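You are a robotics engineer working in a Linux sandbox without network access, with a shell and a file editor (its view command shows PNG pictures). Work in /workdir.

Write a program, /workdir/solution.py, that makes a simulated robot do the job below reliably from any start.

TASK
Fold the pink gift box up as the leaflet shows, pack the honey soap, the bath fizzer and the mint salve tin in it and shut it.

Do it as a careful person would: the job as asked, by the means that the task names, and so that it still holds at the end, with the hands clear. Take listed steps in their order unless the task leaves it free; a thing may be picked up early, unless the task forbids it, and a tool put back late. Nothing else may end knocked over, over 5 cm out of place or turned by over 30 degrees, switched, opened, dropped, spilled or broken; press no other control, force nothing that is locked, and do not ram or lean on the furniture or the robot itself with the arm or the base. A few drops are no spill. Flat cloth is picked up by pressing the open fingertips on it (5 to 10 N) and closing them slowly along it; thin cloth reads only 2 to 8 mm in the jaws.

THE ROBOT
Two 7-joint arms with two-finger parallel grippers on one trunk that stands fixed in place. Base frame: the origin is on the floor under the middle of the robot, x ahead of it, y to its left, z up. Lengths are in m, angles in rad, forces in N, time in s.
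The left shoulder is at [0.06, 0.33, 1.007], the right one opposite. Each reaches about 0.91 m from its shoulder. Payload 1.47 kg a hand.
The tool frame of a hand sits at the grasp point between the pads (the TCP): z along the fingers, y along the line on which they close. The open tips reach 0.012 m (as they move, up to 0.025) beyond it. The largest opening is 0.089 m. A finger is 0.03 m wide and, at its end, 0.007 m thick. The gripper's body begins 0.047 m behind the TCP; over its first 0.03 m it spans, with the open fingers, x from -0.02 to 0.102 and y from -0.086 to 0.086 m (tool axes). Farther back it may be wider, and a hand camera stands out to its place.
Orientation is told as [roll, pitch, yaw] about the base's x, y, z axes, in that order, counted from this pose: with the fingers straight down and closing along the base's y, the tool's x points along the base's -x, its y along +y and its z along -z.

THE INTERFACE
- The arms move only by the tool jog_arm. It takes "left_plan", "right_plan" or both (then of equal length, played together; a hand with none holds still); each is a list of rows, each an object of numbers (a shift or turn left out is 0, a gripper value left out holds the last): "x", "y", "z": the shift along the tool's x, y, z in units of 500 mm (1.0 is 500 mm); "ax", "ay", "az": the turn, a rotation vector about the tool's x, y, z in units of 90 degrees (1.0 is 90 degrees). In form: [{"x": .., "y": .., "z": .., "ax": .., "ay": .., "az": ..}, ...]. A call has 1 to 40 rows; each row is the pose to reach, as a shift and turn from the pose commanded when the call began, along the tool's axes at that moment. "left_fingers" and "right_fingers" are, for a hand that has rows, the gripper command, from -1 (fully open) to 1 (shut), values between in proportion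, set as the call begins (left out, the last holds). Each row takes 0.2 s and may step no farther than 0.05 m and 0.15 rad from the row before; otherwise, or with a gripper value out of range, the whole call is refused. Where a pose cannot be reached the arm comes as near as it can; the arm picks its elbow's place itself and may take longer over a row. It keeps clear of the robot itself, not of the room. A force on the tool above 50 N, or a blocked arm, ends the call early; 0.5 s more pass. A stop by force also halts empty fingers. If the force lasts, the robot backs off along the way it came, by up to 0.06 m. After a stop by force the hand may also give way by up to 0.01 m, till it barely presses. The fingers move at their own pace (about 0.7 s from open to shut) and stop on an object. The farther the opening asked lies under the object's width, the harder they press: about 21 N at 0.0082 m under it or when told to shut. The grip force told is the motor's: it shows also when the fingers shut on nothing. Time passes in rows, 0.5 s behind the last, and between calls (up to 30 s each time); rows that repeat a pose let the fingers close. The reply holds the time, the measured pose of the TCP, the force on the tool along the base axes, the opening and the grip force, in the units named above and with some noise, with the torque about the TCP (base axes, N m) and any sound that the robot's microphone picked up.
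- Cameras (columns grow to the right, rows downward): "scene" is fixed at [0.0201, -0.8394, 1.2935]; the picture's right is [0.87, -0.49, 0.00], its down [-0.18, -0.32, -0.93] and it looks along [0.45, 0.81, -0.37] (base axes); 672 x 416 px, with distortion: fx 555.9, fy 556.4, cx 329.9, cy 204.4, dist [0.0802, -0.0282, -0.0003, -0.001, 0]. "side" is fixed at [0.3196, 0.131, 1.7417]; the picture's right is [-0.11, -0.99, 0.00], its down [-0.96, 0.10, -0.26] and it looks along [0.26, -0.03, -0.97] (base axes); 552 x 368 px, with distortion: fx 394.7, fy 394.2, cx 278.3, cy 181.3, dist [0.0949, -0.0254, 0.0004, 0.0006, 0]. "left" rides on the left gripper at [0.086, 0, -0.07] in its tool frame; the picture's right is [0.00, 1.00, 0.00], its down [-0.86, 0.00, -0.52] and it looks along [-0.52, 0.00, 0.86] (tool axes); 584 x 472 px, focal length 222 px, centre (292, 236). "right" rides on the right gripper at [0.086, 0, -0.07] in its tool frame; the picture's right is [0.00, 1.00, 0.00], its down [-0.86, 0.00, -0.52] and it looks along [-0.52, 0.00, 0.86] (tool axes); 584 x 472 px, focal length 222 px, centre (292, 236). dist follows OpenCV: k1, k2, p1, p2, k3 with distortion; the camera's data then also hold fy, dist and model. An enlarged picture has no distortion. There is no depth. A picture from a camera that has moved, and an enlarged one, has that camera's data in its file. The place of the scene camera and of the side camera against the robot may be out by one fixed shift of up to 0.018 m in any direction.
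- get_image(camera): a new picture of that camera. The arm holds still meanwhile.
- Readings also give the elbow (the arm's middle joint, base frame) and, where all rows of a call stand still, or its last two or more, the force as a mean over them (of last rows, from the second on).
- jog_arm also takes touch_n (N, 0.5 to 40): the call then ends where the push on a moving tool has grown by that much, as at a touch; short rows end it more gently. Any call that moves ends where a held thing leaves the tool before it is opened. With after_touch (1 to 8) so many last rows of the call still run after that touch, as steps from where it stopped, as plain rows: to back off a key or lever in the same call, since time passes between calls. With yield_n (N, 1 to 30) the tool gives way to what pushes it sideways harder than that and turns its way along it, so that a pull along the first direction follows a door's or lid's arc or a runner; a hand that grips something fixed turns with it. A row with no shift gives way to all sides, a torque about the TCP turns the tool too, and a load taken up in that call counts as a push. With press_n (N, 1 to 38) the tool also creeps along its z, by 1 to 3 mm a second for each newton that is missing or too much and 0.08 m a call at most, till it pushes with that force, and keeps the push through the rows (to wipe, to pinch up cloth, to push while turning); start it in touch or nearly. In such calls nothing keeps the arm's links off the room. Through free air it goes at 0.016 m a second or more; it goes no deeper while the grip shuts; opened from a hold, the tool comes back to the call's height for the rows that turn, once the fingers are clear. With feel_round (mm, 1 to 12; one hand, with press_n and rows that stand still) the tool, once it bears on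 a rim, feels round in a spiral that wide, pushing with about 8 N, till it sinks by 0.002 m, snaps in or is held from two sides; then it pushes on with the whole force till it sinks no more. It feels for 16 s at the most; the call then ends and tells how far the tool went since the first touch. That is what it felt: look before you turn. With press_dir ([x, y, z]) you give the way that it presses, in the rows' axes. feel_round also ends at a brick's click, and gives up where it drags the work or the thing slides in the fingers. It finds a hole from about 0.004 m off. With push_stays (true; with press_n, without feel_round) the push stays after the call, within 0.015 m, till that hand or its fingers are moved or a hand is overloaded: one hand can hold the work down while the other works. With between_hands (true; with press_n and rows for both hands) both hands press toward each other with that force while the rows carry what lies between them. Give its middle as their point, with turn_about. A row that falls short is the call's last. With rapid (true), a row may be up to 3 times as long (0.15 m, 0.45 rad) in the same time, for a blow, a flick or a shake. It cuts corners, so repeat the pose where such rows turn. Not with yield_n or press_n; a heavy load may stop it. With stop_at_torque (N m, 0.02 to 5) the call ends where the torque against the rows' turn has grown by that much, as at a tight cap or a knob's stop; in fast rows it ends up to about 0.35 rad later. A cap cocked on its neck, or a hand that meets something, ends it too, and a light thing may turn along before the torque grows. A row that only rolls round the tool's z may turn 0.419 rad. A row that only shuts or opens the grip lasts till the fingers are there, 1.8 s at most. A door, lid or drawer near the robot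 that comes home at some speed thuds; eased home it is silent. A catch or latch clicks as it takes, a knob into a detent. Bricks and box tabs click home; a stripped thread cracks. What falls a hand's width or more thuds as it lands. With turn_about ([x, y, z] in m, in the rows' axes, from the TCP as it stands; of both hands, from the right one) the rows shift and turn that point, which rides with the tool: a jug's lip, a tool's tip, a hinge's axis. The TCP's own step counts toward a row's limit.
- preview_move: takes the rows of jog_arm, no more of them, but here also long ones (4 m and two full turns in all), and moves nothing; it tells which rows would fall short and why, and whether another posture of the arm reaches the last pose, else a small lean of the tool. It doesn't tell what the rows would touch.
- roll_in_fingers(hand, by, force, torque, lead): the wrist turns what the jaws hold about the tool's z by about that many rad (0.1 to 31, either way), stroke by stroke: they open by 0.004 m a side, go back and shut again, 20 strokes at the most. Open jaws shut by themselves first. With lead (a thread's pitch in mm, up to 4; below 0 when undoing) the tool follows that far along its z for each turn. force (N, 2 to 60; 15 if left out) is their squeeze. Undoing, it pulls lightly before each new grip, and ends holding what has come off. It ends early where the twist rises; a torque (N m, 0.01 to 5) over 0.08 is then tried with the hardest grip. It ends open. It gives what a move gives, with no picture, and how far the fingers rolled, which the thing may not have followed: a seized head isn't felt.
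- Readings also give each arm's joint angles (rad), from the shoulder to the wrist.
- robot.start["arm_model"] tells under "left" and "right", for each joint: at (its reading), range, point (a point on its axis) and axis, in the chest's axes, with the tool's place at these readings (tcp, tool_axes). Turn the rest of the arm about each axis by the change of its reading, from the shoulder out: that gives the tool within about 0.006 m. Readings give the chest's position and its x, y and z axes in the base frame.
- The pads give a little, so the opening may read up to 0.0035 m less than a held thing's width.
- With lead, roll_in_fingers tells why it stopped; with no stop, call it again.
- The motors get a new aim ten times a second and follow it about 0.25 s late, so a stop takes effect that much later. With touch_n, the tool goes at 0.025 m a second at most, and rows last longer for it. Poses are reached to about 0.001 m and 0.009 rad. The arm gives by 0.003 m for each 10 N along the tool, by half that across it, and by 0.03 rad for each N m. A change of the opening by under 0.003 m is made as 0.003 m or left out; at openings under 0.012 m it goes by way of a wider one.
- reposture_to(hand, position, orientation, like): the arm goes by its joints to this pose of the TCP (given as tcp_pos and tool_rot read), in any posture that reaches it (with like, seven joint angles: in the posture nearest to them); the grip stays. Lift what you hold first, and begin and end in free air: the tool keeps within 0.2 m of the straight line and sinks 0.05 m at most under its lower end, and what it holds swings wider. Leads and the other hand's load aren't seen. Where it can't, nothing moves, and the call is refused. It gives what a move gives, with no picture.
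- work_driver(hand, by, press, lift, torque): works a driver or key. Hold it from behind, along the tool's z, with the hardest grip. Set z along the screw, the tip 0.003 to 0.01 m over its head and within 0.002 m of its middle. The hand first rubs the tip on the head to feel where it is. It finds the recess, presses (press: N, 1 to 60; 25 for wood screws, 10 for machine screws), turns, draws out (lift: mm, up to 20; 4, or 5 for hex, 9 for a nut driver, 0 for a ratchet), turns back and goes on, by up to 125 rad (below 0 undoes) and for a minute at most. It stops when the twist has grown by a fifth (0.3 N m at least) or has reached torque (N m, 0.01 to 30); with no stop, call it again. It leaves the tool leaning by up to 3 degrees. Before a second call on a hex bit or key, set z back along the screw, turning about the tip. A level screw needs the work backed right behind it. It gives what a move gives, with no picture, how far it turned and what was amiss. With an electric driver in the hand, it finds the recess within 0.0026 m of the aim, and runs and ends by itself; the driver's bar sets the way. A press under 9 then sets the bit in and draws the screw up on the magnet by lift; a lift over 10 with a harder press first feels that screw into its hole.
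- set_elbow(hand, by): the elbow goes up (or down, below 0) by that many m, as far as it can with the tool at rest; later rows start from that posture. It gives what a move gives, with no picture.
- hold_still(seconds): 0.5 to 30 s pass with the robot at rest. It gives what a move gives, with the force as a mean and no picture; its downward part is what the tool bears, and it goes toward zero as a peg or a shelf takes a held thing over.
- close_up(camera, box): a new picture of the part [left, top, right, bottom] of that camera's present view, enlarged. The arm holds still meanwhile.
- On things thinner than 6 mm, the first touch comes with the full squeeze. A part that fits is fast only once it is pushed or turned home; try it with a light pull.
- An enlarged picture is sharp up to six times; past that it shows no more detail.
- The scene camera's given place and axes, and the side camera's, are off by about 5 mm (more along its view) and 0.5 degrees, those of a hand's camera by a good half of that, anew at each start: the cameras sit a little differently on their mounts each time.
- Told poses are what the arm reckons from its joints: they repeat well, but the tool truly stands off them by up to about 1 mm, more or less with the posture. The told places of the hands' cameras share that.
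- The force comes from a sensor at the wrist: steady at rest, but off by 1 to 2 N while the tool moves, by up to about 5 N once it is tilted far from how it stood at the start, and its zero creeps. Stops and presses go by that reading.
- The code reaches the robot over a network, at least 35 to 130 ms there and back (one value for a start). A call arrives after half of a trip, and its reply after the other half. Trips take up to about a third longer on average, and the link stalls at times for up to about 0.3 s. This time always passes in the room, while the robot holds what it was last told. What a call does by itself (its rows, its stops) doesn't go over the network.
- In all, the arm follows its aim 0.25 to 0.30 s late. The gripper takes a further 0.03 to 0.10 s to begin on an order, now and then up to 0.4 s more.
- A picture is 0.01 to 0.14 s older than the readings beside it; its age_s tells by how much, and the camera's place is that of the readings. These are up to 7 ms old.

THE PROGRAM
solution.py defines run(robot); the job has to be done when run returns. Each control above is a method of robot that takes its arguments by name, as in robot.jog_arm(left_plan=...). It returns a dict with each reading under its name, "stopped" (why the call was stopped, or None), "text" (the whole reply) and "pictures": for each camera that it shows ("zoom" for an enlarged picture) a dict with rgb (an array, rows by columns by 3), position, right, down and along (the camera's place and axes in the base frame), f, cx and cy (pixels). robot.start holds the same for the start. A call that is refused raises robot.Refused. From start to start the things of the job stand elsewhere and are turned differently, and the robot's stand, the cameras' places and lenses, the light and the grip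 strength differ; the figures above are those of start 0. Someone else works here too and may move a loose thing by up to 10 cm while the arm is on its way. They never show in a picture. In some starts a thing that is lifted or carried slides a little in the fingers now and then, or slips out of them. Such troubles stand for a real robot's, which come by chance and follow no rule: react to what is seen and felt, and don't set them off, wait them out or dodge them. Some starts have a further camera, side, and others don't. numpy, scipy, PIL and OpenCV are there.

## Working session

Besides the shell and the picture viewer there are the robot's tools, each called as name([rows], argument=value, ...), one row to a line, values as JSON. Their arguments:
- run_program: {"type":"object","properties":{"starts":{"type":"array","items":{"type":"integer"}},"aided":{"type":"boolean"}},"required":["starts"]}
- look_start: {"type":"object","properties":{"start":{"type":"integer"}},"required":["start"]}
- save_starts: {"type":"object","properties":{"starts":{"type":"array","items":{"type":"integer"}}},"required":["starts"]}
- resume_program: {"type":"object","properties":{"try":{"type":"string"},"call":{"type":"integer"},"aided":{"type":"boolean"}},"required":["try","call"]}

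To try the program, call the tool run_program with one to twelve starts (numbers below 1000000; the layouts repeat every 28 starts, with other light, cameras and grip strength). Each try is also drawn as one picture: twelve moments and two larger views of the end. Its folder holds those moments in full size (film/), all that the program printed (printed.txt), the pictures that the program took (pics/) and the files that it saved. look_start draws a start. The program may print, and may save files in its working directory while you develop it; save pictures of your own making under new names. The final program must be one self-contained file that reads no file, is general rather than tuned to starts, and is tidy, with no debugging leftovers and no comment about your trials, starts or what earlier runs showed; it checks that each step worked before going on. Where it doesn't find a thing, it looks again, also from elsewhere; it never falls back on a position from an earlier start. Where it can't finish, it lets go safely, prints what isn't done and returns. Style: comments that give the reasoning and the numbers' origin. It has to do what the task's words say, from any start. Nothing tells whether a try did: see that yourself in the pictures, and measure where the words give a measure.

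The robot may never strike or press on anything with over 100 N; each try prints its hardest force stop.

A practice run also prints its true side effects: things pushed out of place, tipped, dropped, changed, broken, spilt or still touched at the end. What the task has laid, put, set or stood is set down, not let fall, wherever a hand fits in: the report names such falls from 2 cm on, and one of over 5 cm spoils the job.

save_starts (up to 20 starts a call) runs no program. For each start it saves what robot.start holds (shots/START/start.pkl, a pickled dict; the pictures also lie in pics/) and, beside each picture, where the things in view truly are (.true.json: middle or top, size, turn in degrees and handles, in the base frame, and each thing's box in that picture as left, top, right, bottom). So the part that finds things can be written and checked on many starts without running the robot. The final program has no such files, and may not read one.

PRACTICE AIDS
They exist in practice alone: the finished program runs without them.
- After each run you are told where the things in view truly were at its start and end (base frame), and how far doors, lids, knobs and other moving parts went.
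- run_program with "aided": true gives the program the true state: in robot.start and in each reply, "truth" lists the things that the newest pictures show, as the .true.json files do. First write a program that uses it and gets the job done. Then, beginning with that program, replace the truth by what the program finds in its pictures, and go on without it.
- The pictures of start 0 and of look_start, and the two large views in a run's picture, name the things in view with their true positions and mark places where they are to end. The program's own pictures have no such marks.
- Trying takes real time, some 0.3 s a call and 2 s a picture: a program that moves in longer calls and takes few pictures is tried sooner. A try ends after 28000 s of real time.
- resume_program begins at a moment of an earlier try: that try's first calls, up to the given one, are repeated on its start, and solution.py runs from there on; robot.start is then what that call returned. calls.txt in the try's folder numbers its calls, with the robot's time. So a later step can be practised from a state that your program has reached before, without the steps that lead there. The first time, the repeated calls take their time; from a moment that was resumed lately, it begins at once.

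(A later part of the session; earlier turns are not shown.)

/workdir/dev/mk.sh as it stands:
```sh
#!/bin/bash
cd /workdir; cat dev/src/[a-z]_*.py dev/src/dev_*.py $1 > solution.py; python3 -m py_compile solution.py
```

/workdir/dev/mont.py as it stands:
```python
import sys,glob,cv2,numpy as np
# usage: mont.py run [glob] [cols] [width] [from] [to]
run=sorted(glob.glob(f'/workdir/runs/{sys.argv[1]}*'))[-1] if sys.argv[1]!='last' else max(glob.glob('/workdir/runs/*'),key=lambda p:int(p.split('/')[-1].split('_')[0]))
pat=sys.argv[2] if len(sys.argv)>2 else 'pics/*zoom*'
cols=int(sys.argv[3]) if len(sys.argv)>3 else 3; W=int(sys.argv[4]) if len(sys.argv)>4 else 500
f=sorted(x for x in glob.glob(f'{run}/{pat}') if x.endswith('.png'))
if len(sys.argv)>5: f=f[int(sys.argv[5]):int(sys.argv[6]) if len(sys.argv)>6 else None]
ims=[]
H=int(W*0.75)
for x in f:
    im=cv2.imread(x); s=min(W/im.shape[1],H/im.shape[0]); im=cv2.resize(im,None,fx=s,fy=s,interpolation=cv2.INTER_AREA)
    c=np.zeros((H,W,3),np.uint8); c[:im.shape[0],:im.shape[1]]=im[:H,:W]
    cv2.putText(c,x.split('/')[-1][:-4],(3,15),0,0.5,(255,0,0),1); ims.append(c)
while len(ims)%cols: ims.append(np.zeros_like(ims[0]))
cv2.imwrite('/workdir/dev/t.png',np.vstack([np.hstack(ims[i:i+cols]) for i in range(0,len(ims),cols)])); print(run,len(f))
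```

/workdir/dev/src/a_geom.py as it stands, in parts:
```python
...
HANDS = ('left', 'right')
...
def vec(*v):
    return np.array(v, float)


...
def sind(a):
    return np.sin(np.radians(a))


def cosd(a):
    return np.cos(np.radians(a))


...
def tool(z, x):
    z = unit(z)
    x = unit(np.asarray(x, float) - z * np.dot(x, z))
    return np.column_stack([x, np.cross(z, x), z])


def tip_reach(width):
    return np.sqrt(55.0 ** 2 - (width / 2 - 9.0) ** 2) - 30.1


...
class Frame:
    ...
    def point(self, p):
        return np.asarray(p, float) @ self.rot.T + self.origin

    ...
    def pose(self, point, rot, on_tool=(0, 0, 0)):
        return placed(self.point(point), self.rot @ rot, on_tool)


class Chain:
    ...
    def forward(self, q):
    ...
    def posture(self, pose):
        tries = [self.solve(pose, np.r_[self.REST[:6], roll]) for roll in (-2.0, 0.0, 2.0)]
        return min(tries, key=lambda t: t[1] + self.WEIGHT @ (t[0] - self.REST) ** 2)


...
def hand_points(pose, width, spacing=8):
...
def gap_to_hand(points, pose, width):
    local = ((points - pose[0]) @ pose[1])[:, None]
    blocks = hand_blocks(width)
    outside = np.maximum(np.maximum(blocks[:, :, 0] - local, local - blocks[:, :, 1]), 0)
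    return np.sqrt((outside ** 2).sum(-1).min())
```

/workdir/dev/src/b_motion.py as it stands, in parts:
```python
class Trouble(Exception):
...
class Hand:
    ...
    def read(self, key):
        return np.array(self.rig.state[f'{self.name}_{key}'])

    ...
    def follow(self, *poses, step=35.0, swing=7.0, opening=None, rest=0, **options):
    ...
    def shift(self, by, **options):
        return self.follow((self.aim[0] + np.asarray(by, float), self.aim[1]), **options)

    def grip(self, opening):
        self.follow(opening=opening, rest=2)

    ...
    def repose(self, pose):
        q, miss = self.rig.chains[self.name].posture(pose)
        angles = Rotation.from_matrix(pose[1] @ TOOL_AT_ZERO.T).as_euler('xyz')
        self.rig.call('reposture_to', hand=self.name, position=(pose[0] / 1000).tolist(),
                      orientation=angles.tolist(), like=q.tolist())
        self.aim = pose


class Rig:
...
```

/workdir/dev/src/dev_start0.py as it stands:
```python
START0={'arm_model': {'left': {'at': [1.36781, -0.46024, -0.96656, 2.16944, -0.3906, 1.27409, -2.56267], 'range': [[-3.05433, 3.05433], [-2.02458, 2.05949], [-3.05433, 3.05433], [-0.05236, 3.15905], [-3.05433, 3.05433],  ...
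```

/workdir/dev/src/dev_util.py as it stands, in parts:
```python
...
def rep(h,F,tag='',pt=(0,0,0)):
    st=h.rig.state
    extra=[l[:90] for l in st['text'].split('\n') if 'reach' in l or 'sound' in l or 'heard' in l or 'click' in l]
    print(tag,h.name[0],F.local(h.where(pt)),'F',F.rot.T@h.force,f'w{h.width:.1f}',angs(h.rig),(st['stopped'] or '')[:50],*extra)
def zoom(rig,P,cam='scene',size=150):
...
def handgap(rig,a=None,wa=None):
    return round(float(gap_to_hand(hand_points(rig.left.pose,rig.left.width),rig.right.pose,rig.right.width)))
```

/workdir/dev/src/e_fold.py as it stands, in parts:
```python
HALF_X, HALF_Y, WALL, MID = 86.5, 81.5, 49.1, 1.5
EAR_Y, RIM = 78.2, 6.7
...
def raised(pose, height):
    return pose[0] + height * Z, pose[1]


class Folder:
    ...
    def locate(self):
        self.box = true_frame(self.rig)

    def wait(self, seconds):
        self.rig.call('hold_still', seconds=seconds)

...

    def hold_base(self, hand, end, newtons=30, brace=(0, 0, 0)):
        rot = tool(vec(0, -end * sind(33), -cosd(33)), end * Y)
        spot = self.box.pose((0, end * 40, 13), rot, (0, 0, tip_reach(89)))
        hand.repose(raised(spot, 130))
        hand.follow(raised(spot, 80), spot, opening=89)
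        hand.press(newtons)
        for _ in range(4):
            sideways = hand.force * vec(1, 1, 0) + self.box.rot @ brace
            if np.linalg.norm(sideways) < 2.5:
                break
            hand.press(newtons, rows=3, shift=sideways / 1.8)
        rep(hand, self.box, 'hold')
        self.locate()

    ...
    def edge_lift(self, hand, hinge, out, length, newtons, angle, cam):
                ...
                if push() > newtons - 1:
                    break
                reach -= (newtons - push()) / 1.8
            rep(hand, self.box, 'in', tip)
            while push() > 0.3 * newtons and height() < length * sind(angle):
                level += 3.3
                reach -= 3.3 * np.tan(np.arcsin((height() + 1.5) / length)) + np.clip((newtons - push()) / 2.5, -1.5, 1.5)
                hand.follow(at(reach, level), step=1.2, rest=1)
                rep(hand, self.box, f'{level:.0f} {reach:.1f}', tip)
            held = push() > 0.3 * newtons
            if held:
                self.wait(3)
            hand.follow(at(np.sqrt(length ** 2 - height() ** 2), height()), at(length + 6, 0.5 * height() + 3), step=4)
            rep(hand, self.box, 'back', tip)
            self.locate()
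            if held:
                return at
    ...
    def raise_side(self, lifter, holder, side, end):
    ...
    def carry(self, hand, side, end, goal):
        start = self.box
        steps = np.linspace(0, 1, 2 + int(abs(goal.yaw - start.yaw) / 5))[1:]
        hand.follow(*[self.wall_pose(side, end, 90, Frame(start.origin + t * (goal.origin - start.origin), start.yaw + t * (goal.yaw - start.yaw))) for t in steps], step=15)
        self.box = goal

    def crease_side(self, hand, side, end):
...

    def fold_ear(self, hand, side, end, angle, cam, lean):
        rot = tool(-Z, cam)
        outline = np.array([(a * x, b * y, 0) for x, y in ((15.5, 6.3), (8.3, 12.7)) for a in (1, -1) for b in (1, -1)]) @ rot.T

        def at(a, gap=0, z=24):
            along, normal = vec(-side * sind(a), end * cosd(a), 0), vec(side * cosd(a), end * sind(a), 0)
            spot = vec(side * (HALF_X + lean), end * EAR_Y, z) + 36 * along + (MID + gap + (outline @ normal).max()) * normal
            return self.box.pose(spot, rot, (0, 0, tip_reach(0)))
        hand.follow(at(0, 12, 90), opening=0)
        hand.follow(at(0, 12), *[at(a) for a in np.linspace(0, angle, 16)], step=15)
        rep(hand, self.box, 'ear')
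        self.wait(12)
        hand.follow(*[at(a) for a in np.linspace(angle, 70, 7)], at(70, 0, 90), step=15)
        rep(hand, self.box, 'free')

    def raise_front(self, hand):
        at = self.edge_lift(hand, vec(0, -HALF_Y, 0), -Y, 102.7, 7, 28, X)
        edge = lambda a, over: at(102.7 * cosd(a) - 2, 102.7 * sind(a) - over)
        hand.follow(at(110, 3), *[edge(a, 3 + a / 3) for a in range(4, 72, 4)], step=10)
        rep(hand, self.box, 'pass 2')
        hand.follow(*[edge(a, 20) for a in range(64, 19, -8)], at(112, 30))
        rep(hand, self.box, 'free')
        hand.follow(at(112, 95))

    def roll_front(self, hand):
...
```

```bash
cd /workdir
tail -8 runs/024*/calls.txt; python3 - <<'E'
s=open('dev/src/e_fold.py').read()
a=s.index("    def fold_ear"); b=s.index("        hand.follow(at(0, 12, 90), opening=0)")
s=s[:a]+'''    def fold_ear(self, hand, side, end, angle, wall):
        lean = 20 * (side > 0)
        rot = tool(vec(sind(lean), 0, -cosd(lean)), X)
        outline = np.array([(a * x, b * y, -z) for x, y, z in ((15.5, 6.3, 3), (15.5, 6.3, 22), (8.3, 12.7, 9), (8.3, 12.7, 22))
                            for a in (1, -1) for b in (1, -1)]) @ rot.T
        upward, outward = vec(side * cosd(wall), 0, sind(wall)), vec(side * sind(wall), 0, -cosd(wall))

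        def at(a, gap=0, above=0):
            along, normal = cosd(a) * end * Y - sind(a) * outward, cosd(a) * outward + sind(a) * end * Y
            spot = vec(side * HALF_X, end * EAR_Y, MID + above) + 20 * upward + 36 * along
            return self.box.pose(spot + (MID + gap - (outline @ normal).min()) * normal, rot, (0, 0, tip_reach(0)))
'''+s[b:]
s=s.replace("at(0, 12, 90), opening=0)\n        hand.follow(at(0, 12)","at(0, 10, 65), opening=0)\n        hand.follow(at(0, 10)").replace("at(70, 0, 90)","at(70, 0, 60)")
open('dev/src/e_fold.py','w').write(s)
E
cat > dev/e9.py <<'E'
def run(robot):
    rig=Rig(robot); L,R=rig.left,rig.right; J=Folder(rig)
    R.repose(J.box.pose((0,-140,140),tool(-Z,X)))
    for s in (1,-1): J.fold_ear(R,s,-1,145,79)
    zoom(rig,J.box.point((0,-70,40)),size=130)
    J.raise_front(R)
    J.roll_front(R)
    R.grip(40); rep(R,J.box,'open'); zoom(rig,J.box.point((0,-70,40)),size=130)
E
dev/mk.sh dev/e9.py
```

```text
79 171.6 s jog_arm
80 172.7 s jog_arm
81 174.4 s reposture_to
82 176.0 s jog_arm
83 178.3 s jog_arm
84 179.8 s jog_arm
85 181.5 s reposture_to
86 183.2 s jog_arm
```

resume_program(try="024_start24", call=84, aided=true)

```text
start 24: the program crashed; ended at 316 s after 71 calls; force stops 0; side effects: gift box is still touched; gift box left side is still touched; picture: runs/025_start24/film.png
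truly, at the start (base frame, m): pink gift box middle [0.675, 0.1, 0.741], turned 20.0 degrees; honey soap middle [0.575, -0.22, 0.75], turned 106.0 degrees; pink gift box inside top [0.674, 0.102, 0.743], turned 20.0 degrees; bath fizzer middle [0.752, -0.244, 0.75], turned -11.0 degrees; mint salve tin middle [0.539, -0.1, 0.749], turned 161.0 degrees; pink gift box left back ear middle [0.535, 0.162, 0.741], turned to 0.0 degrees (shut 90.0, open 0.0); pink gift box left lid wing middle [0.509, 0.264, 0.741], turned to 0.0 degrees (shut 90.0, open 0.0); pink gift box left side middle [0.57, 0.063, 0.741], turned to 0.0 degrees (shut 90.0, open 0.0); pink gift box back wall middle [0.639, 0.2, 0.741], turned to -0.0 degrees (shut 90.0, open 0.0); pink gift box lid middle [0.605, 0.295, 0.741], turned to 0.0 degrees (shut 90.0, open 0.0); pink gift box left front ear middle [0.606, -0.038, 0.741], turned to -0.0 degrees (shut 90.0, open 0.0); pink gift box lid flap middle [0.572, 0.386, 0.741], turned to 0.0 degrees (shut 90.0, open 0.0); pink gift box front wall middle [0.71, 0.0, 0.741], turned to -0.0 degrees (shut 90.0, open 0.0); pink gift box right back ear middle [0.744, 0.237, 0.741], turned to 0.0 degrees (shut 90.0, open 0.0); pink gift box right lid wing middle [0.699, 0.332, 0.741], turned to 0.0 degrees (shut 90.0, open 0.0); pink gift box wall top middle [0.72, -0.026, 0.741], turned to -0.0 degrees (shut 90.0, open 0.0)
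truly, at the end (base frame, m): pink gift box middle [0.565, 0.163, 0.741], turned 0.0 degrees; honey soap middle [0.575, -0.22, 0.75], turned 106.0 degrees; pink gift box inside top [0.565, 0.165, 0.743], turned 0.0 degrees; bath fizzer middle [0.752, -0.244, 0.75], turned -11.0 degrees; mint salve tin middle [0.539, -0.1, 0.749], turned 161.0 degrees; pink gift box inner wall middle [0.566, 0.001, 0.742], turned to -1.1 degrees (shut 90.0, open 0.0); pink gift box wall top middle [0.566, 0.029, 0.742], turned to 1.2 degrees (shut 90.0, open 0.0); pink gift box back wall middle [0.564, 0.269, 0.742], turned to 0.3 degrees (shut 90.0, open 0.0); pink gift box front wall middle [0.565, 0.057, 0.742], turned to -0.0 degrees (shut 90.0, open 0.0); pink gift box left side middle [0.496, 0.163, 0.759], turned to 134.8 degrees (shut 90.0, open 0.0); pink gift box right side middle [0.658, 0.164, 0.765], turned to 74.5 degrees (shut 90.0, open 0.0); pink gift box left front ear middle [0.496, 0.055, 0.76], turned to -1.8 degrees (shut 90.0, open 0.0); pink gift box left back ear middle [0.494, 0.268, 0.759], turned to -1.7 degrees (shut 90.0, open 0.0); pink gift box right front ear middle [0.649, 0.058, 0.768], turned to 19.8 degrees (shut 90.0, open 0.0); pink gift box right back ear middle [0.657, 0.27, 0.765], turned to -1.3 degrees (shut 90.0, open 0.0); pink gift box lid middle [0.563, 0.37, 0.742], turned to -0.3 degrees (shut 90.0, open 0.0)
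truly, parts that move: pink gift box left back ear turns from 90 (shut) to 0 (open) degrees: 0 at the start, -1.7 to 0 on the way, -1.7 at the end; pink gift box left lid wing turns from 90 (shut) to 0 (open) degrees: 0 at the start, 0 to 0 on the way, 0 at the end; pink gift box left side turns from 90 (shut) to 0 (open) degrees: 0 at the start, 0 to 135.6 on the way, 134.8 at the end; pink gift box back wall turns from 90 (shut) to 0 (open) degrees: -0 at the start, -0 to 2.8 on the way, 0.3 at the end; pink gift box lid turns from 90 (shut) to 0 (open) degrees: 0 at the start, -0.3 to 0.6 on the way, -0.3 at the end; pink gift box left front ear turns from 90 (shut) to 0 (open) degrees: -0 at the start, -7.6 to -0 on the way, -1.8 at the end; pink gift box lid flap turns from 90 (shut) to 0 (open) degrees: 0 at the start, 0 to 0 on the way, 0 at the end; pink gift box front wall turns from 90 (shut) to 0 (open) degrees: -0 at the start, -12.4 to 5.8 on the way, -0 at the end
=134.8 RFE=19.8 LFE=-1.9 RBE=-1.3 LBE=-1.7 WT=1.6 box=[565, 163, 741],0,0 
7 96.0 r [   0.1 -183.5    4.5] F [-2.1 -7.   0. ] w41.3 RS=74.6 LS=134.8 RFE=19.8 LFE=-1.9 RBE=-1.3 LBE=-1.7 FW=0.9 WT=2.7 IW=0.8 box=[565, 163, 741],0,0 
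10 95.7 r [   0.1 -183.2    8.3] F [-2.1 -7.1  0. ] w41.3 RS=74.6 LS=134.8 RFE=19.8 LFE=-1.9 RBE=-1.3 LBE=-1.7 FW=1.4 WT=4.3 IW=2.3 box=[565, 163, 741],0,0 
13 95.3 r [  -0.  -182.6   11.7] F [-1.7 -6.7  0.3] w41.3 RS=74.6 LS=134.8 RFE=19.8 LFE=-2.2 RBE=-1.3 LBE=-1.7 FW=1.6 WT=6.2 IW=4.1 box=[565, 163, 741],0,0 
17 94.7 r [   0.4 -182.    14.2] F [-1.6 -6.4  0.5] w41.3 RS=74.6 LS=134.8 RFE=19.8 LFE=-2.9 RBE=-1.3 LBE=-1.7 FW=2.2 WT=7.1 IW=4.9 box=[565, 163, 741],0,0 
20 93.9 r [   0.4 -181.1   18.4] F [-1.2 -6.3  0.4] w41.3 RS=74.6 LS=134.8 RFE=19.8 LFE=-4.2 RBE=-1.3 LBE=-1.7 FW=3.1 WT=8.6 IW=6.3 box=[565, 163, 741],0,0 
23 92.9 r [   0.4 -180.1   21.3] F [-1.6 -6.9  0.7] w41.3 RS=74.6 LS=134.8 RFE=19.8 LFE=-4.7 RBE=-1.3 LBE=-1.7 FW=3.5 WT=10.0 IW=7.7 box=[565, 163, 741],0,0 
27 92.0 r [   0.2 -179.    24.8] F [-1.7 -6.8  0.7] w41.3 RS=74.6 LS=134.8 RFE=19.8 LFE=-5.6 RBE=-1.3 LBE=-1.7 FW=4.2 WT=11.4 IW=8.9 box=[565, 163, 741],0,0 
30 90.9 r [   0.3 -177.8   28.2] F [-1.5 -5.8  0.7] w41.3 RS=74.6 LS=134.8 RFE=19.8 LFE=-7.2 RBE=-1.3 LBE=-1.7 FW=5.4 WT=12.2 IW=9.6 box=[565, 163, 741],0,0 
33 89.4 r [   0.2 -176.1   31.6] F [-1.7 -6.7  0.8] w41.3 RS=74.6 LS=134.8 RFE=19.8 LFE=-7.6 RBE=-1.3 LBE=-1.7 FW=5.8 WT=14.2 IW=11.4 box=[565, 163, 741],0,0 
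37 88.1 r [   0.5 -174.2   35. ] F [-0.6 -4.9  0.1] w40.9 RS=74.6 LS=134.8 RFE=19.8 LFE=-7.6 RBE=-1.3 LBE=-1.7 FW=5.8 WT=15.8 IW=12.8 box=[565, 163, 741],0,0 
40 85.9 r [  -0.  -168.2   40.1] F [0.  0.  0.2] w39.9 RS=74.5 LS=134.8 RFE=19.8 LFE=-1.8 RBE=-1.3 LBE=-1.7 WT=1.2 IW=-1.1 box=[565, 163, 741],0,0 
back r [  -0.5 -190.5   23. ] F [ 0.1 -0.1  0.3] w39.9 RS=74.5 LS=134.8 RFE=19.8 LFE=-1.8 RBE=-1.3 LBE=-1.7 WT=1.2 IW=-1.1 box=[565, 163, 741],0,0 
Traceback (most recent call last):
  File "solution.py", line 452, in run
    J.raise_front(R)
    ~~~~~~~~~~~~~^^^
  File "solution.py", line 384, in raise_front
    at = self.edge_lift(hand, vec(0, -HALF_Y, 0), -Y, 102.7, 7, 28, X)
  File "solution.py", line 332, in edge_lift
    raise Trouble('no lift')
<run_path>.Trouble: no lift
```

```bash
cd /workdir; head -8 runs/025*/printed.txt | cut -c1-260; head -14 runs/025*/calls.txt; python3 dev/mont.py 025 'film/*' 4 400
```

```text
ear r [ 66.7 -86.6  54.8] F [ 11.1 -29.6   8.2] w0.0 RS=107.8 LS=80.2 RFE=36.0 LFE=-1.3 RBE=-2.6 LBE=-1.3 FW=-11.8 WT=7.4 IW=1.8 BW=2.7 LID=0.6 box=[564, 162, 745],0,3 
free r [  55.8 -108.4  108.6] F [ 0.3 -0.2  0.5] w0.0 RS=80.8 LS=80.1 RFE=19.2 LFE=-1.3 RBE=-1.3 LBE=-1.3 WT=1.3 IW=1.4 box=[557, 157, 741],-4,0 
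ear r [-49.1 -64.2  59.5] F [ 2.5 -9.6 12.5] w0.0 RS=80.8 LS=135.1 RFE=19.2 LFE=-0.7 RBE=-1.3 LBE=-1.6 IW=1.1 box=[565, 164, 741],0,0 
free r [ -62.3 -107.   110.7] F [-0.2  0.1  0.2] w0.0 RS=80.8 LS=135.0 RFE=19.2 LFE=-1.4 RBE=-1.3 LBE=-1.7 IW=1.1 box=[565, 164, 741],0,0 
in r [   0.4 -171.     0.6] F [-0.1 -1.3  2.8] w40.3 RS=80.7 LS=134.9 RFE=19.2 LFE=-1.4 RBE=-1.3 LBE=-1.7 IW=1.1 box=[565, 164, 741],0,0 
back r [   0.6 -190.     2.8] F [-0.2  0.1  0. ] w39.9 RS=80.7 LS=134.9 RFE=19.2 LFE=-1.4 RBE=-1.3 LBE=-1.7 IW=1.1 box=[565, 164, 741],0,0 
in r [   0.9 -184.4    0.6] F [-0.8 -6.4  3.3] w41.3 RS=80.7 LS=134.9 RFE=19.2 LFE=-1.4 RBE=-1.3 LBE=-1.7 IW=1.0 box=[565, 163, 741],0,0 
3 97.6 r [   0.8 -184.4    2.4] F [ 0.5 -6.  -0.2] w40.9 RS=80.7 LS=134.9 RFE=19.2 LFE=-1.4 RBE=-1.3 LBE=-1.7 FW=1.0 IW=1.0 box=[565, 163, 741],0,0 
1 3.7 s reposture_to
2 7.9 s reposture_to
3 9.3 s jog_arm
4 11.7 s jog_arm
5 13.7 s jog_arm
6 14.6 s jog_arm
7 16.2 s jog_arm
8 19.1 s reposture_to
9 21.3 s reposture_to
10 23.7 s jog_arm
11 26.1 s jog_arm
12 27.5 s jog_arm
13 28.9 s jog_arm
14 30.3 s jog_arm
/workdir/runs/025_start24 12
```

View /workdir/dev/t.png

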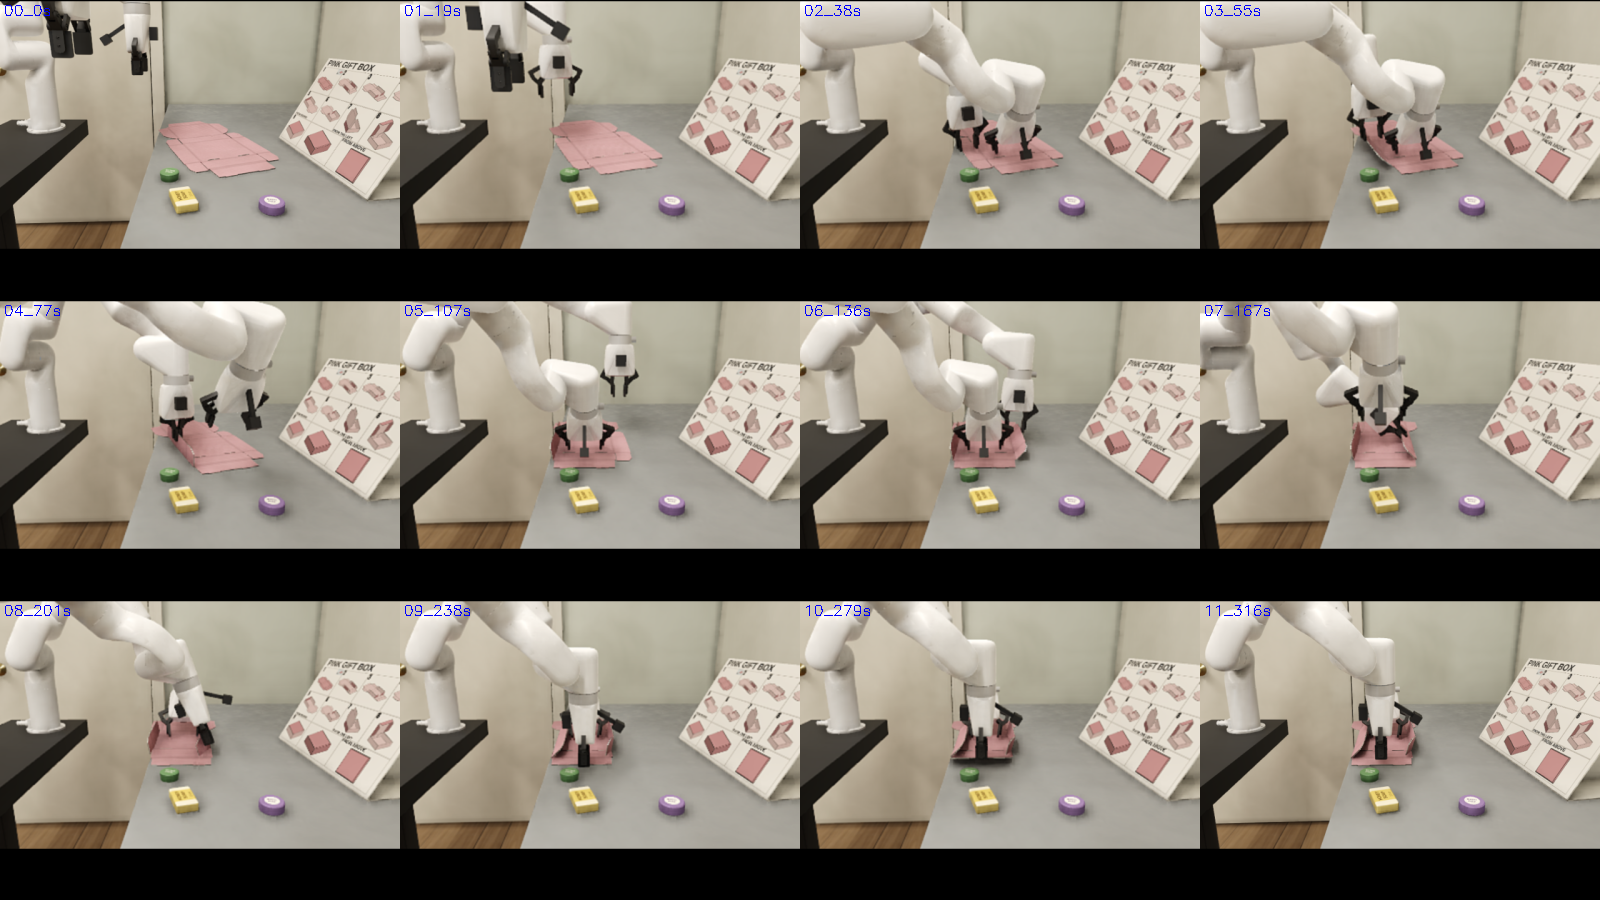

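```bash
cd /workdir
python3 - <<'E'
s=open('dev/src/e_fold.py').read()
a=s.index("    def fold_ear"); b=s.index("    def raise_front")
s=s[:a]+'''    def ear_pose(self, side, end, angle, wall=87):
        upward, outward = vec(side * cosd(wall), 0, sind(wall)), vec(side * sind(wall), 0, -cosd(wall))
        along = cosd(angle) * end * Y - sind(angle) * outward
        spot = vec(side * HALF_X, end * EAR_Y, MID) + 21 * upward + 36 * along
        return self.box.pose(spot, tool(-upward, -side * along), (0, 0, tip_reach(3)))

    def fold_ear(self, hand, side, end, angle, wall):
        first = self.ear_pose(side, end, 0)
        start = first[0] + self.box.rot @ vec(side * 35 * (cosd(wall) - cosd(87)), 0, 0), first[1]
        hand.repose(raised(start, 75))
        hand.follow(raised(start, 45), start, opening=36, step=15)
        hand.follow(first, opening=0, rest=3)
        rep(hand, self.box, 'pinch')
        if hand.width < 1.5:
            raise Trouble('ear')
        hand.follow(*[self.ear_pose(side, end, a) for a in np.linspace(0, angle, 24)[1:]])
        self.wait(10)
        rep(hand, self.box, 'ear'); print('gap', handgap(self.rig))
        hand.follow(*[self.ear_pose(side, end, a) for a in np.linspace(angle, 85, 8)[1:]])
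        hand.grip(24)
        hand.shift(75 * Z)
        rep(hand, self.box, 'free')

'''+s[b:]
s=s.replace("def hold_base(self, hand, end, newtons=30, brace=(0, 0, 0)):","def hold_base(self, hand, end, newtons=30, brace=(0, 0, 0), offset=40):").replace("(0, end * 40, 13)","(0, end * offset, 13)")
open('dev/src/e_fold.py','w').write(s)
E
cat > dev/off.py <<'E'
import glob,pickle
src=''.join(open(f).read() for f in sorted(glob.glob('/workdir/dev/src/[a-z]_*.py'))+sorted(glob.glob('/workdir/dev/src/dev_*.py')))
exec(src)
CH={h:Chain(START0['arm_model'][h],START0['chest position'],START0['chest axes']) for h in HANDS}
def mkJ(x,y,yaw=0):
    J=Folder.__new__(Folder); J.box=Frame((x,y,740),yaw); return J
def gap(a,wa,b,wb): return round(min(gap_to_hand(hand_points(a,wa,5),b,wb),gap_to_hand(hand_points(b,wb,5),a,wa)))
def wrist(h,pose):
    q,m=CH[h].posture(pose); P=CH[h].forward(q)[2]
    return round(m),np.round(q,1)
E
python3 - <<'E'
exec(open('/workdir/dev/off.py').read())
J=mkJ(565,95)
for off in (40,50):
    H=J.box.pose((0,off,10),tool(vec(0,-sind(33),-cosd(33)),Y),(0,0,tip_reach(89)))
    print(off,[[gap(J.ear_pose(s,-1,a),3,H,89) for a in (0,45,90,115,135)] for s in (1,-1)])
for s in (1,-1):
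  for a in (0,135): print(s,a,wrist('right',J.ear_pose(s,-1,a)),wrist('left',J.ear_pose(s,1,a)))
for x,lean in ((0,0),(-45,0),(-30,25),(0,25)):
    H=J.box.pose((x,-78.2,22),tool(vec(sind(lean),0,-cosd(lean)),X),(0,0,tip_reach(9)))
    print(x,lean,[[gap(J.ear_pose(s,1,a),3,H,9) for a in (0,45,90,115,130)] for s in (1,-1)])
E
cat > dev/e8.py <<'E'
def run(robot):
    rig=Rig(robot); L,R=rig.left,rig.right; J=Folder(rig)
    R.repose((vec(450,-250,1000),tool(-Z,X)))
    J.raise_side(L,R,-1,1)
    J.carry(L,-1,1,Frame((500,150,740),0))
    J.crease_side(L,-1,1)
    J.raise_side(L,R,1,1)
    J.crease_side(L,1,1)
    J.locate(); J.hold_base(L,1,34,offset=48)
    for s in (1,-1): J.fold_ear(R,s,-1,135,80)
    zoom(rig,J.box.point((0,-70,40)),size=130)
    R.repose(J.box.pose((0,-160,140),tool(-Z,X)))
    J.raise_front(R)
    J.roll_front(R)
    R.grip(40); rep(R,J.box,'open'); zoom(rig,J.box.point((0,-70,40)),size=130)
E
sed -i "s/^                rep(hand, self.box, f'{level:.0f} {reach:.1f}', tip)/                if length > 60: rep(hand, self.box, f'{level:.0f} {reach:.1f}', tip)/" dev/src/e_fold.py
dev/mk.sh dev/e8.py
```

```text
40 [[72, 93, 66, 57, 41], [108, 93, 66, 44, 3]]
50 [[80, 102, 76, 64, 50], [117, 102, 76, 54, 13]]
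1 0 (0, array([ 0.5,  0.9,  0. ,  1.1,  0. ,  1.1, -1.1])) (0, array([ 0.2,  0.7,  0. ,  1.6,  0. ,  0.9, -1.4]))
1 135 (0, array([0.6, 1. , 0. , 1. , 0. , 1.1, 1.3])) (0, array([ 0.3,  0.7, -0. ,  1.6,  0. ,  0.9,  1.1]))
-1 0 (0, array([ 0.7,  0.4, -0. ,  2.1, -0. ,  0.6,  2.3])) (0, array([ 0.3,  0.2, -0. ,  2.4, -0. ,  0.5,  1.9]))
-1 135 (0, array([ 0.7,  0.6,  0. ,  1.8, -0.1,  0.7, -0. ])) (0, array([ 0.4,  0.3,  0. ,  2.3, -0. ,  0.5, -0.4]))
0 0 [[52, 69, 52, 28, 28], [88, 69, 52, 28, 0]]
-45 0 [[70, 93, 59, 51, 47], [79, 66, 50, 26, 9]]
-30 25 [[83, 107, 86, 65, 65], [79, 66, 50, 26, 17]]
0 25 [[71, 93, 65, 57, 55], [79, 66, 50, 26, 15]]
```

run_program(starts=[8], aided=true)

```text
start 8: the program ran to its end; ended at 298 s after 141 calls; force stops 0; side effects: gift box is still touched; picture: runs/026_start8/film.png
truly, at the start (base frame, m): pink gift box middle [0.537, 0.123, 0.741], turned 12.0 degrees; honey soap middle [0.546, -0.166, 0.75], turned -160.0 degrees; pink gift box inside top [0.537, 0.124, 0.743], turned 12.0 degrees; bath fizzer middle [0.775, -0.144, 0.75], turned -23.0 degrees; mint salve tin middle [0.762, -0.037, 0.749], turned -95.0 degrees; pink gift box left side middle [0.428, 0.1, 0.741], turned to 0.0 degrees (shut 90.0, open 0.0); pink gift box left back ear middle [0.407, 0.203, 0.741], turned to 0.0 degrees (shut 90.0, open 0.0); pink gift box left front ear middle [0.45, -0.005, 0.741], turned to -0.0 degrees (shut 90.0, open 0.0); pink gift box back wall middle [0.515, 0.227, 0.741], turned to -0.0 degrees (shut 90.0, open 0.0); pink gift box left lid wing middle [0.395, 0.308, 0.741], turned to 0.0 degrees (shut 90.0, open 0.0); pink gift box inner wall middle [0.57, -0.036, 0.741], turned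 to 0.0 degrees (shut 90.0, open 0.0); pink gift box wall top middle [0.564, -0.009, 0.741], turned to -0.0 degrees (shut 90.0, open 0.0); pink gift box front wall middle [0.559, 0.019, 0.741], turned to -0.0 degrees (shut 90.0, open 0.0); pink gift box lid middle [0.495, 0.325, 0.741], turned to 0.0 degrees (shut 90.0, open 0.0); pink gift box right side middle [0.646, 0.145, 0.741], turned to 0.0 degrees (shut 90.0, open 0.0); pink gift box right back ear middle [0.624, 0.249, 0.741], turned to 0.0 degrees (shut 90.0, open 0.0)
truly, at the end (base frame, m): pink gift box middle [0.502, 0.153, 0.741], turned -1.0 degrees; honey soap middle [0.546, -0.166, 0.75], turned -160.0 degrees; pink gift box inside top [0.502, 0.155, 0.743], turned -1.0 degrees; bath fizzer middle [0.775, -0.144, 0.75], turned -23.0 degrees; mint salve tin middle [0.762, -0.037, 0.749], turned -95.0 degrees; pink gift box front wall middle [0.501, 0.047, 0.742], turned to 1.1 degrees (shut 90.0, open 0.0); pink gift box back wall middle [0.503, 0.259, 0.741], turned to 0.0 degrees (shut 90.0, open 0.0); pink gift box left front ear middle [0.439, 0.071, 0.771], turned to 80.5 degrees (shut 90.0, open 0.0); pink gift box right front ear middle [0.563, 0.069, 0.77], turned to 79.7 degrees (shut 90.0, open 0.0); pink gift box wall top middle [0.5, 0.019, 0.742], turned to -1.2 degrees (shut 90.0, open 0.0); pink gift box inner wall middle [0.5, -0.009, 0.742], turned to -0.8 degrees (shut 90.0, open 0.0); pink gift box left back ear middle [0.412, 0.26, 0.766], turned to -0.8 degrees (shut 90.0, open 0.0); pink gift box left side middle [0.411, 0.154, 0.766], turned to 80.3 degrees (shut 90.0, open 0.0); pink gift box right back ear middle [0.594, 0.258, 0.766], turned to -1.3 degrees (shut 90.0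, open 0.0); pink gift box right side middle [0.592, 0.152, 0.766], turned to 80.8 degrees (shut 90.0, open 0.0); pink gift box lid middle [0.504, 0.36, 0.742], turned to -0.0 degrees (shut 90.0, open 0.0)
truly, parts that move: pink gift box left side turns from 90 (shut) to 0 (open) degrees: 0 at the start, 0 to 134.9 on the way, 80.3 at the end; pink gift box left back ear turns from 90 (shut) to 0 (open) degrees: 0 at the start, -0.9 to 0 on the way, -0.8 at the end; pink gift box left front ear turns from 90 (shut) to 0 (open) degrees: -0 at the start, -0.8 to 135.8 on the way, 80.5 at the end; pink gift box back wall turns from 90 (shut) to 0 (open) degrees: -0 at the start, -0.1 to -0 on the way, 0 at the end; pink gift box left lid wing turns from 90 (shut) to 0 (open) degrees: 0 at the start, 0 to 0 on the way, 0 at the end; pink gift box inner wall turns from 90 (shut) to 0 (open) degrees: 0 at the start, -0.9 to 13 on the way, -0.8 at the end; pink gift box wall top turns from 90 (shut) to 0 (open) degrees: -0 at the start, -1.2 to 14.2 on the way, -1.2 at the end; pink gift box front wall turns from 90 (shut) to 0 (open) degrees: -0 at the start, -0 to 15.7 on the way, 1.1 at the end
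1, 153, 741],0,0 
free r [  -0.4 -176.3   54.3] F [-0.4 -0.6 -0.6] w40.0 RS=80.8 LS=80.3 RFE=79.7 LFE=80.6 RBE=-1.3 LBE=-0.8 FW=1.1 WT=-1.2 IW=-0.9 box=[501, 153, 741],0,0 
upright r [  0.3 -92.2  79.9] F [ 0.  -0.6  0.1] w0.0 RS=80.8 LS=80.3 RFE=79.7 LFE=80.6 RBE=-1.3 LBE=-0.8 FW=1.1 WT=-1.2 IW=-0.9 box=[502, 153, 741],0,0 
roll 15 r [  0.5 -83.5  86.5] F [-0.3 -0.6  0. ] w0.0 RS=80.8 LS=80.3 RFE=79.7 LFE=80.6 RBE=-1.3 LBE=-0.8 FW=1.1 WT=-1.2 IW=-0.9 box=[502, 153, 741],-1,0 
roll 30 r [  0.1 -71.8  82.6] F [-0.3 -0.5 -0.1] w0.0 RS=80.8 LS=80.3 RFE=79.7 LFE=80.6 RBE=-1.3 LBE=-0.8 FW=1.1 WT=-1.2 IW=-0.9 box=[502, 153, 741],-1,0 
roll 45 r [  0.5 -63.1  77.6] F [ 0.2 -0.4 -0.3] w0.0 RS=80.8 LS=80.3 RFE=79.7 LFE=80.6 RBE=-1.3 LBE=-0.8 FW=1.1 WT=-1.2 IW=-0.9 box=[502, 153, 741],-1,0 
roll 60 r [  0.7 -57.   70.1] F [ 0.  -0.7  0.1] w0.0 RS=80.8 LS=80.3 RFE=79.7 LFE=80.6 RBE=-1.3 LBE=-0.8 FW=1.1 WT=-1.2 IW=-0.9 box=[502, 153, 741],-1,0 
roll 75 r [  0.3 -52.8  61.5] F [-0.1 -0.7  0.1] w0.0 RS=80.8 LS=80.3 RFE=79.7 LFE=80.6 RBE=-1.3 LBE=-0.8 FW=1.1 WT=-1.2 IW=-0.9 box=[502, 153, 741],-1,0 
roll 90 r [ -0.  -48.4  52.2] F [-0.4 -0.7  0.1] w0.0 RS=80.8 LS=80.3 RFE=79.7 LFE=80.6 RBE=-1.3 LBE=-0.8 FW=1.1 WT=-1.2 IW=-0.9 box=[502, 153, 741],-1,0 
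open r [  0.2 -49.   51.1] F [-0.2 -0.3 -0.4] w55.9 RS=80.8 LS=80.3 RFE=79.7 LFE=80.5 RBE=-1.3 LBE=-0.8 FW=1.1 WT=-1.2 IW=-0.9 box=[502, 153, 741],-1,0 
roll 105 r [  0.4 -45.7  44.1] F [-0.2 -0.5  0. ] w48.1 RS=80.8 LS=80.3 RFE=79.7 LFE=80.5 RBE=-1.3 LBE=-0.8 FW=1.1 WT=-1.2 IW=-0.9 box=[502, 153, 741],-1,0 
roll 120 r [  0.4 -48.9  36.2] F [-0.1 -0.6 -0.4] w38.0 RS=80.8 LS=80.3 RFE=79.7 LFE=80.5 RBE=-1.3 LBE=-0.8 FW=1.1 WT=-1.2 IW=-0.9 box=[502, 153, 741],-1,0 
roll 135 r [  0.2 -53.3  29.9] F [-0.3 -0.5 -0.5] w31.2 RS=80.8 LS=80.3 RFE=79.7 LFE=80.5 RBE=-1.3 LBE=-0.8 FW=1.1 WT=-1.2 IW=-0.9 box=[502, 153, 741],-1,0 
roll 150 r [  0.6 -59.1  24.7] F [-0.1 -0.4  0.1] w25.2 RS=80.8 LS=80.3 RFE=79.7 LFE=80.5 RBE=-1.3 LBE=-0.8 FW=1.1 WT=-1.2 IW=-0.9 box=[502, 153, 741],-1,0 
roll 165 r [  0.4 -66.5  22. ] F [-0.2 -0.3 -0.4] w17.9 RS=80.8 LS=80.3 RFE=79.7 LFE=80.5 RBE=-1.3 LBE=-0.8 FW=1.1 WT=-1.2 IW=-0.9 box=[502, 153, 741],-1,0 
shut r [  0.7 -73.3  20.5] F [-0.1  0.1  0.1] w0.0 RS=80.8 LS=80.3 RFE=79.7 LFE=80.5 RBE=-1.3 LBE=-0.8 FW=1.1 WT=-1.2 IW=-0.9 box=[502, 153, 741],-1,0 
open r [  0.3 -78.5  45.5] F [-0.2 -0.3  0.1] w40.0 RS=80.8 LS=80.3 RFE=79.7 LFE=80.5 RBE=-1.3 LBE=-0.8 FW=1.1 WT=-1.2 IW=-0.8 box=[502, 153, 741],-1,0
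```

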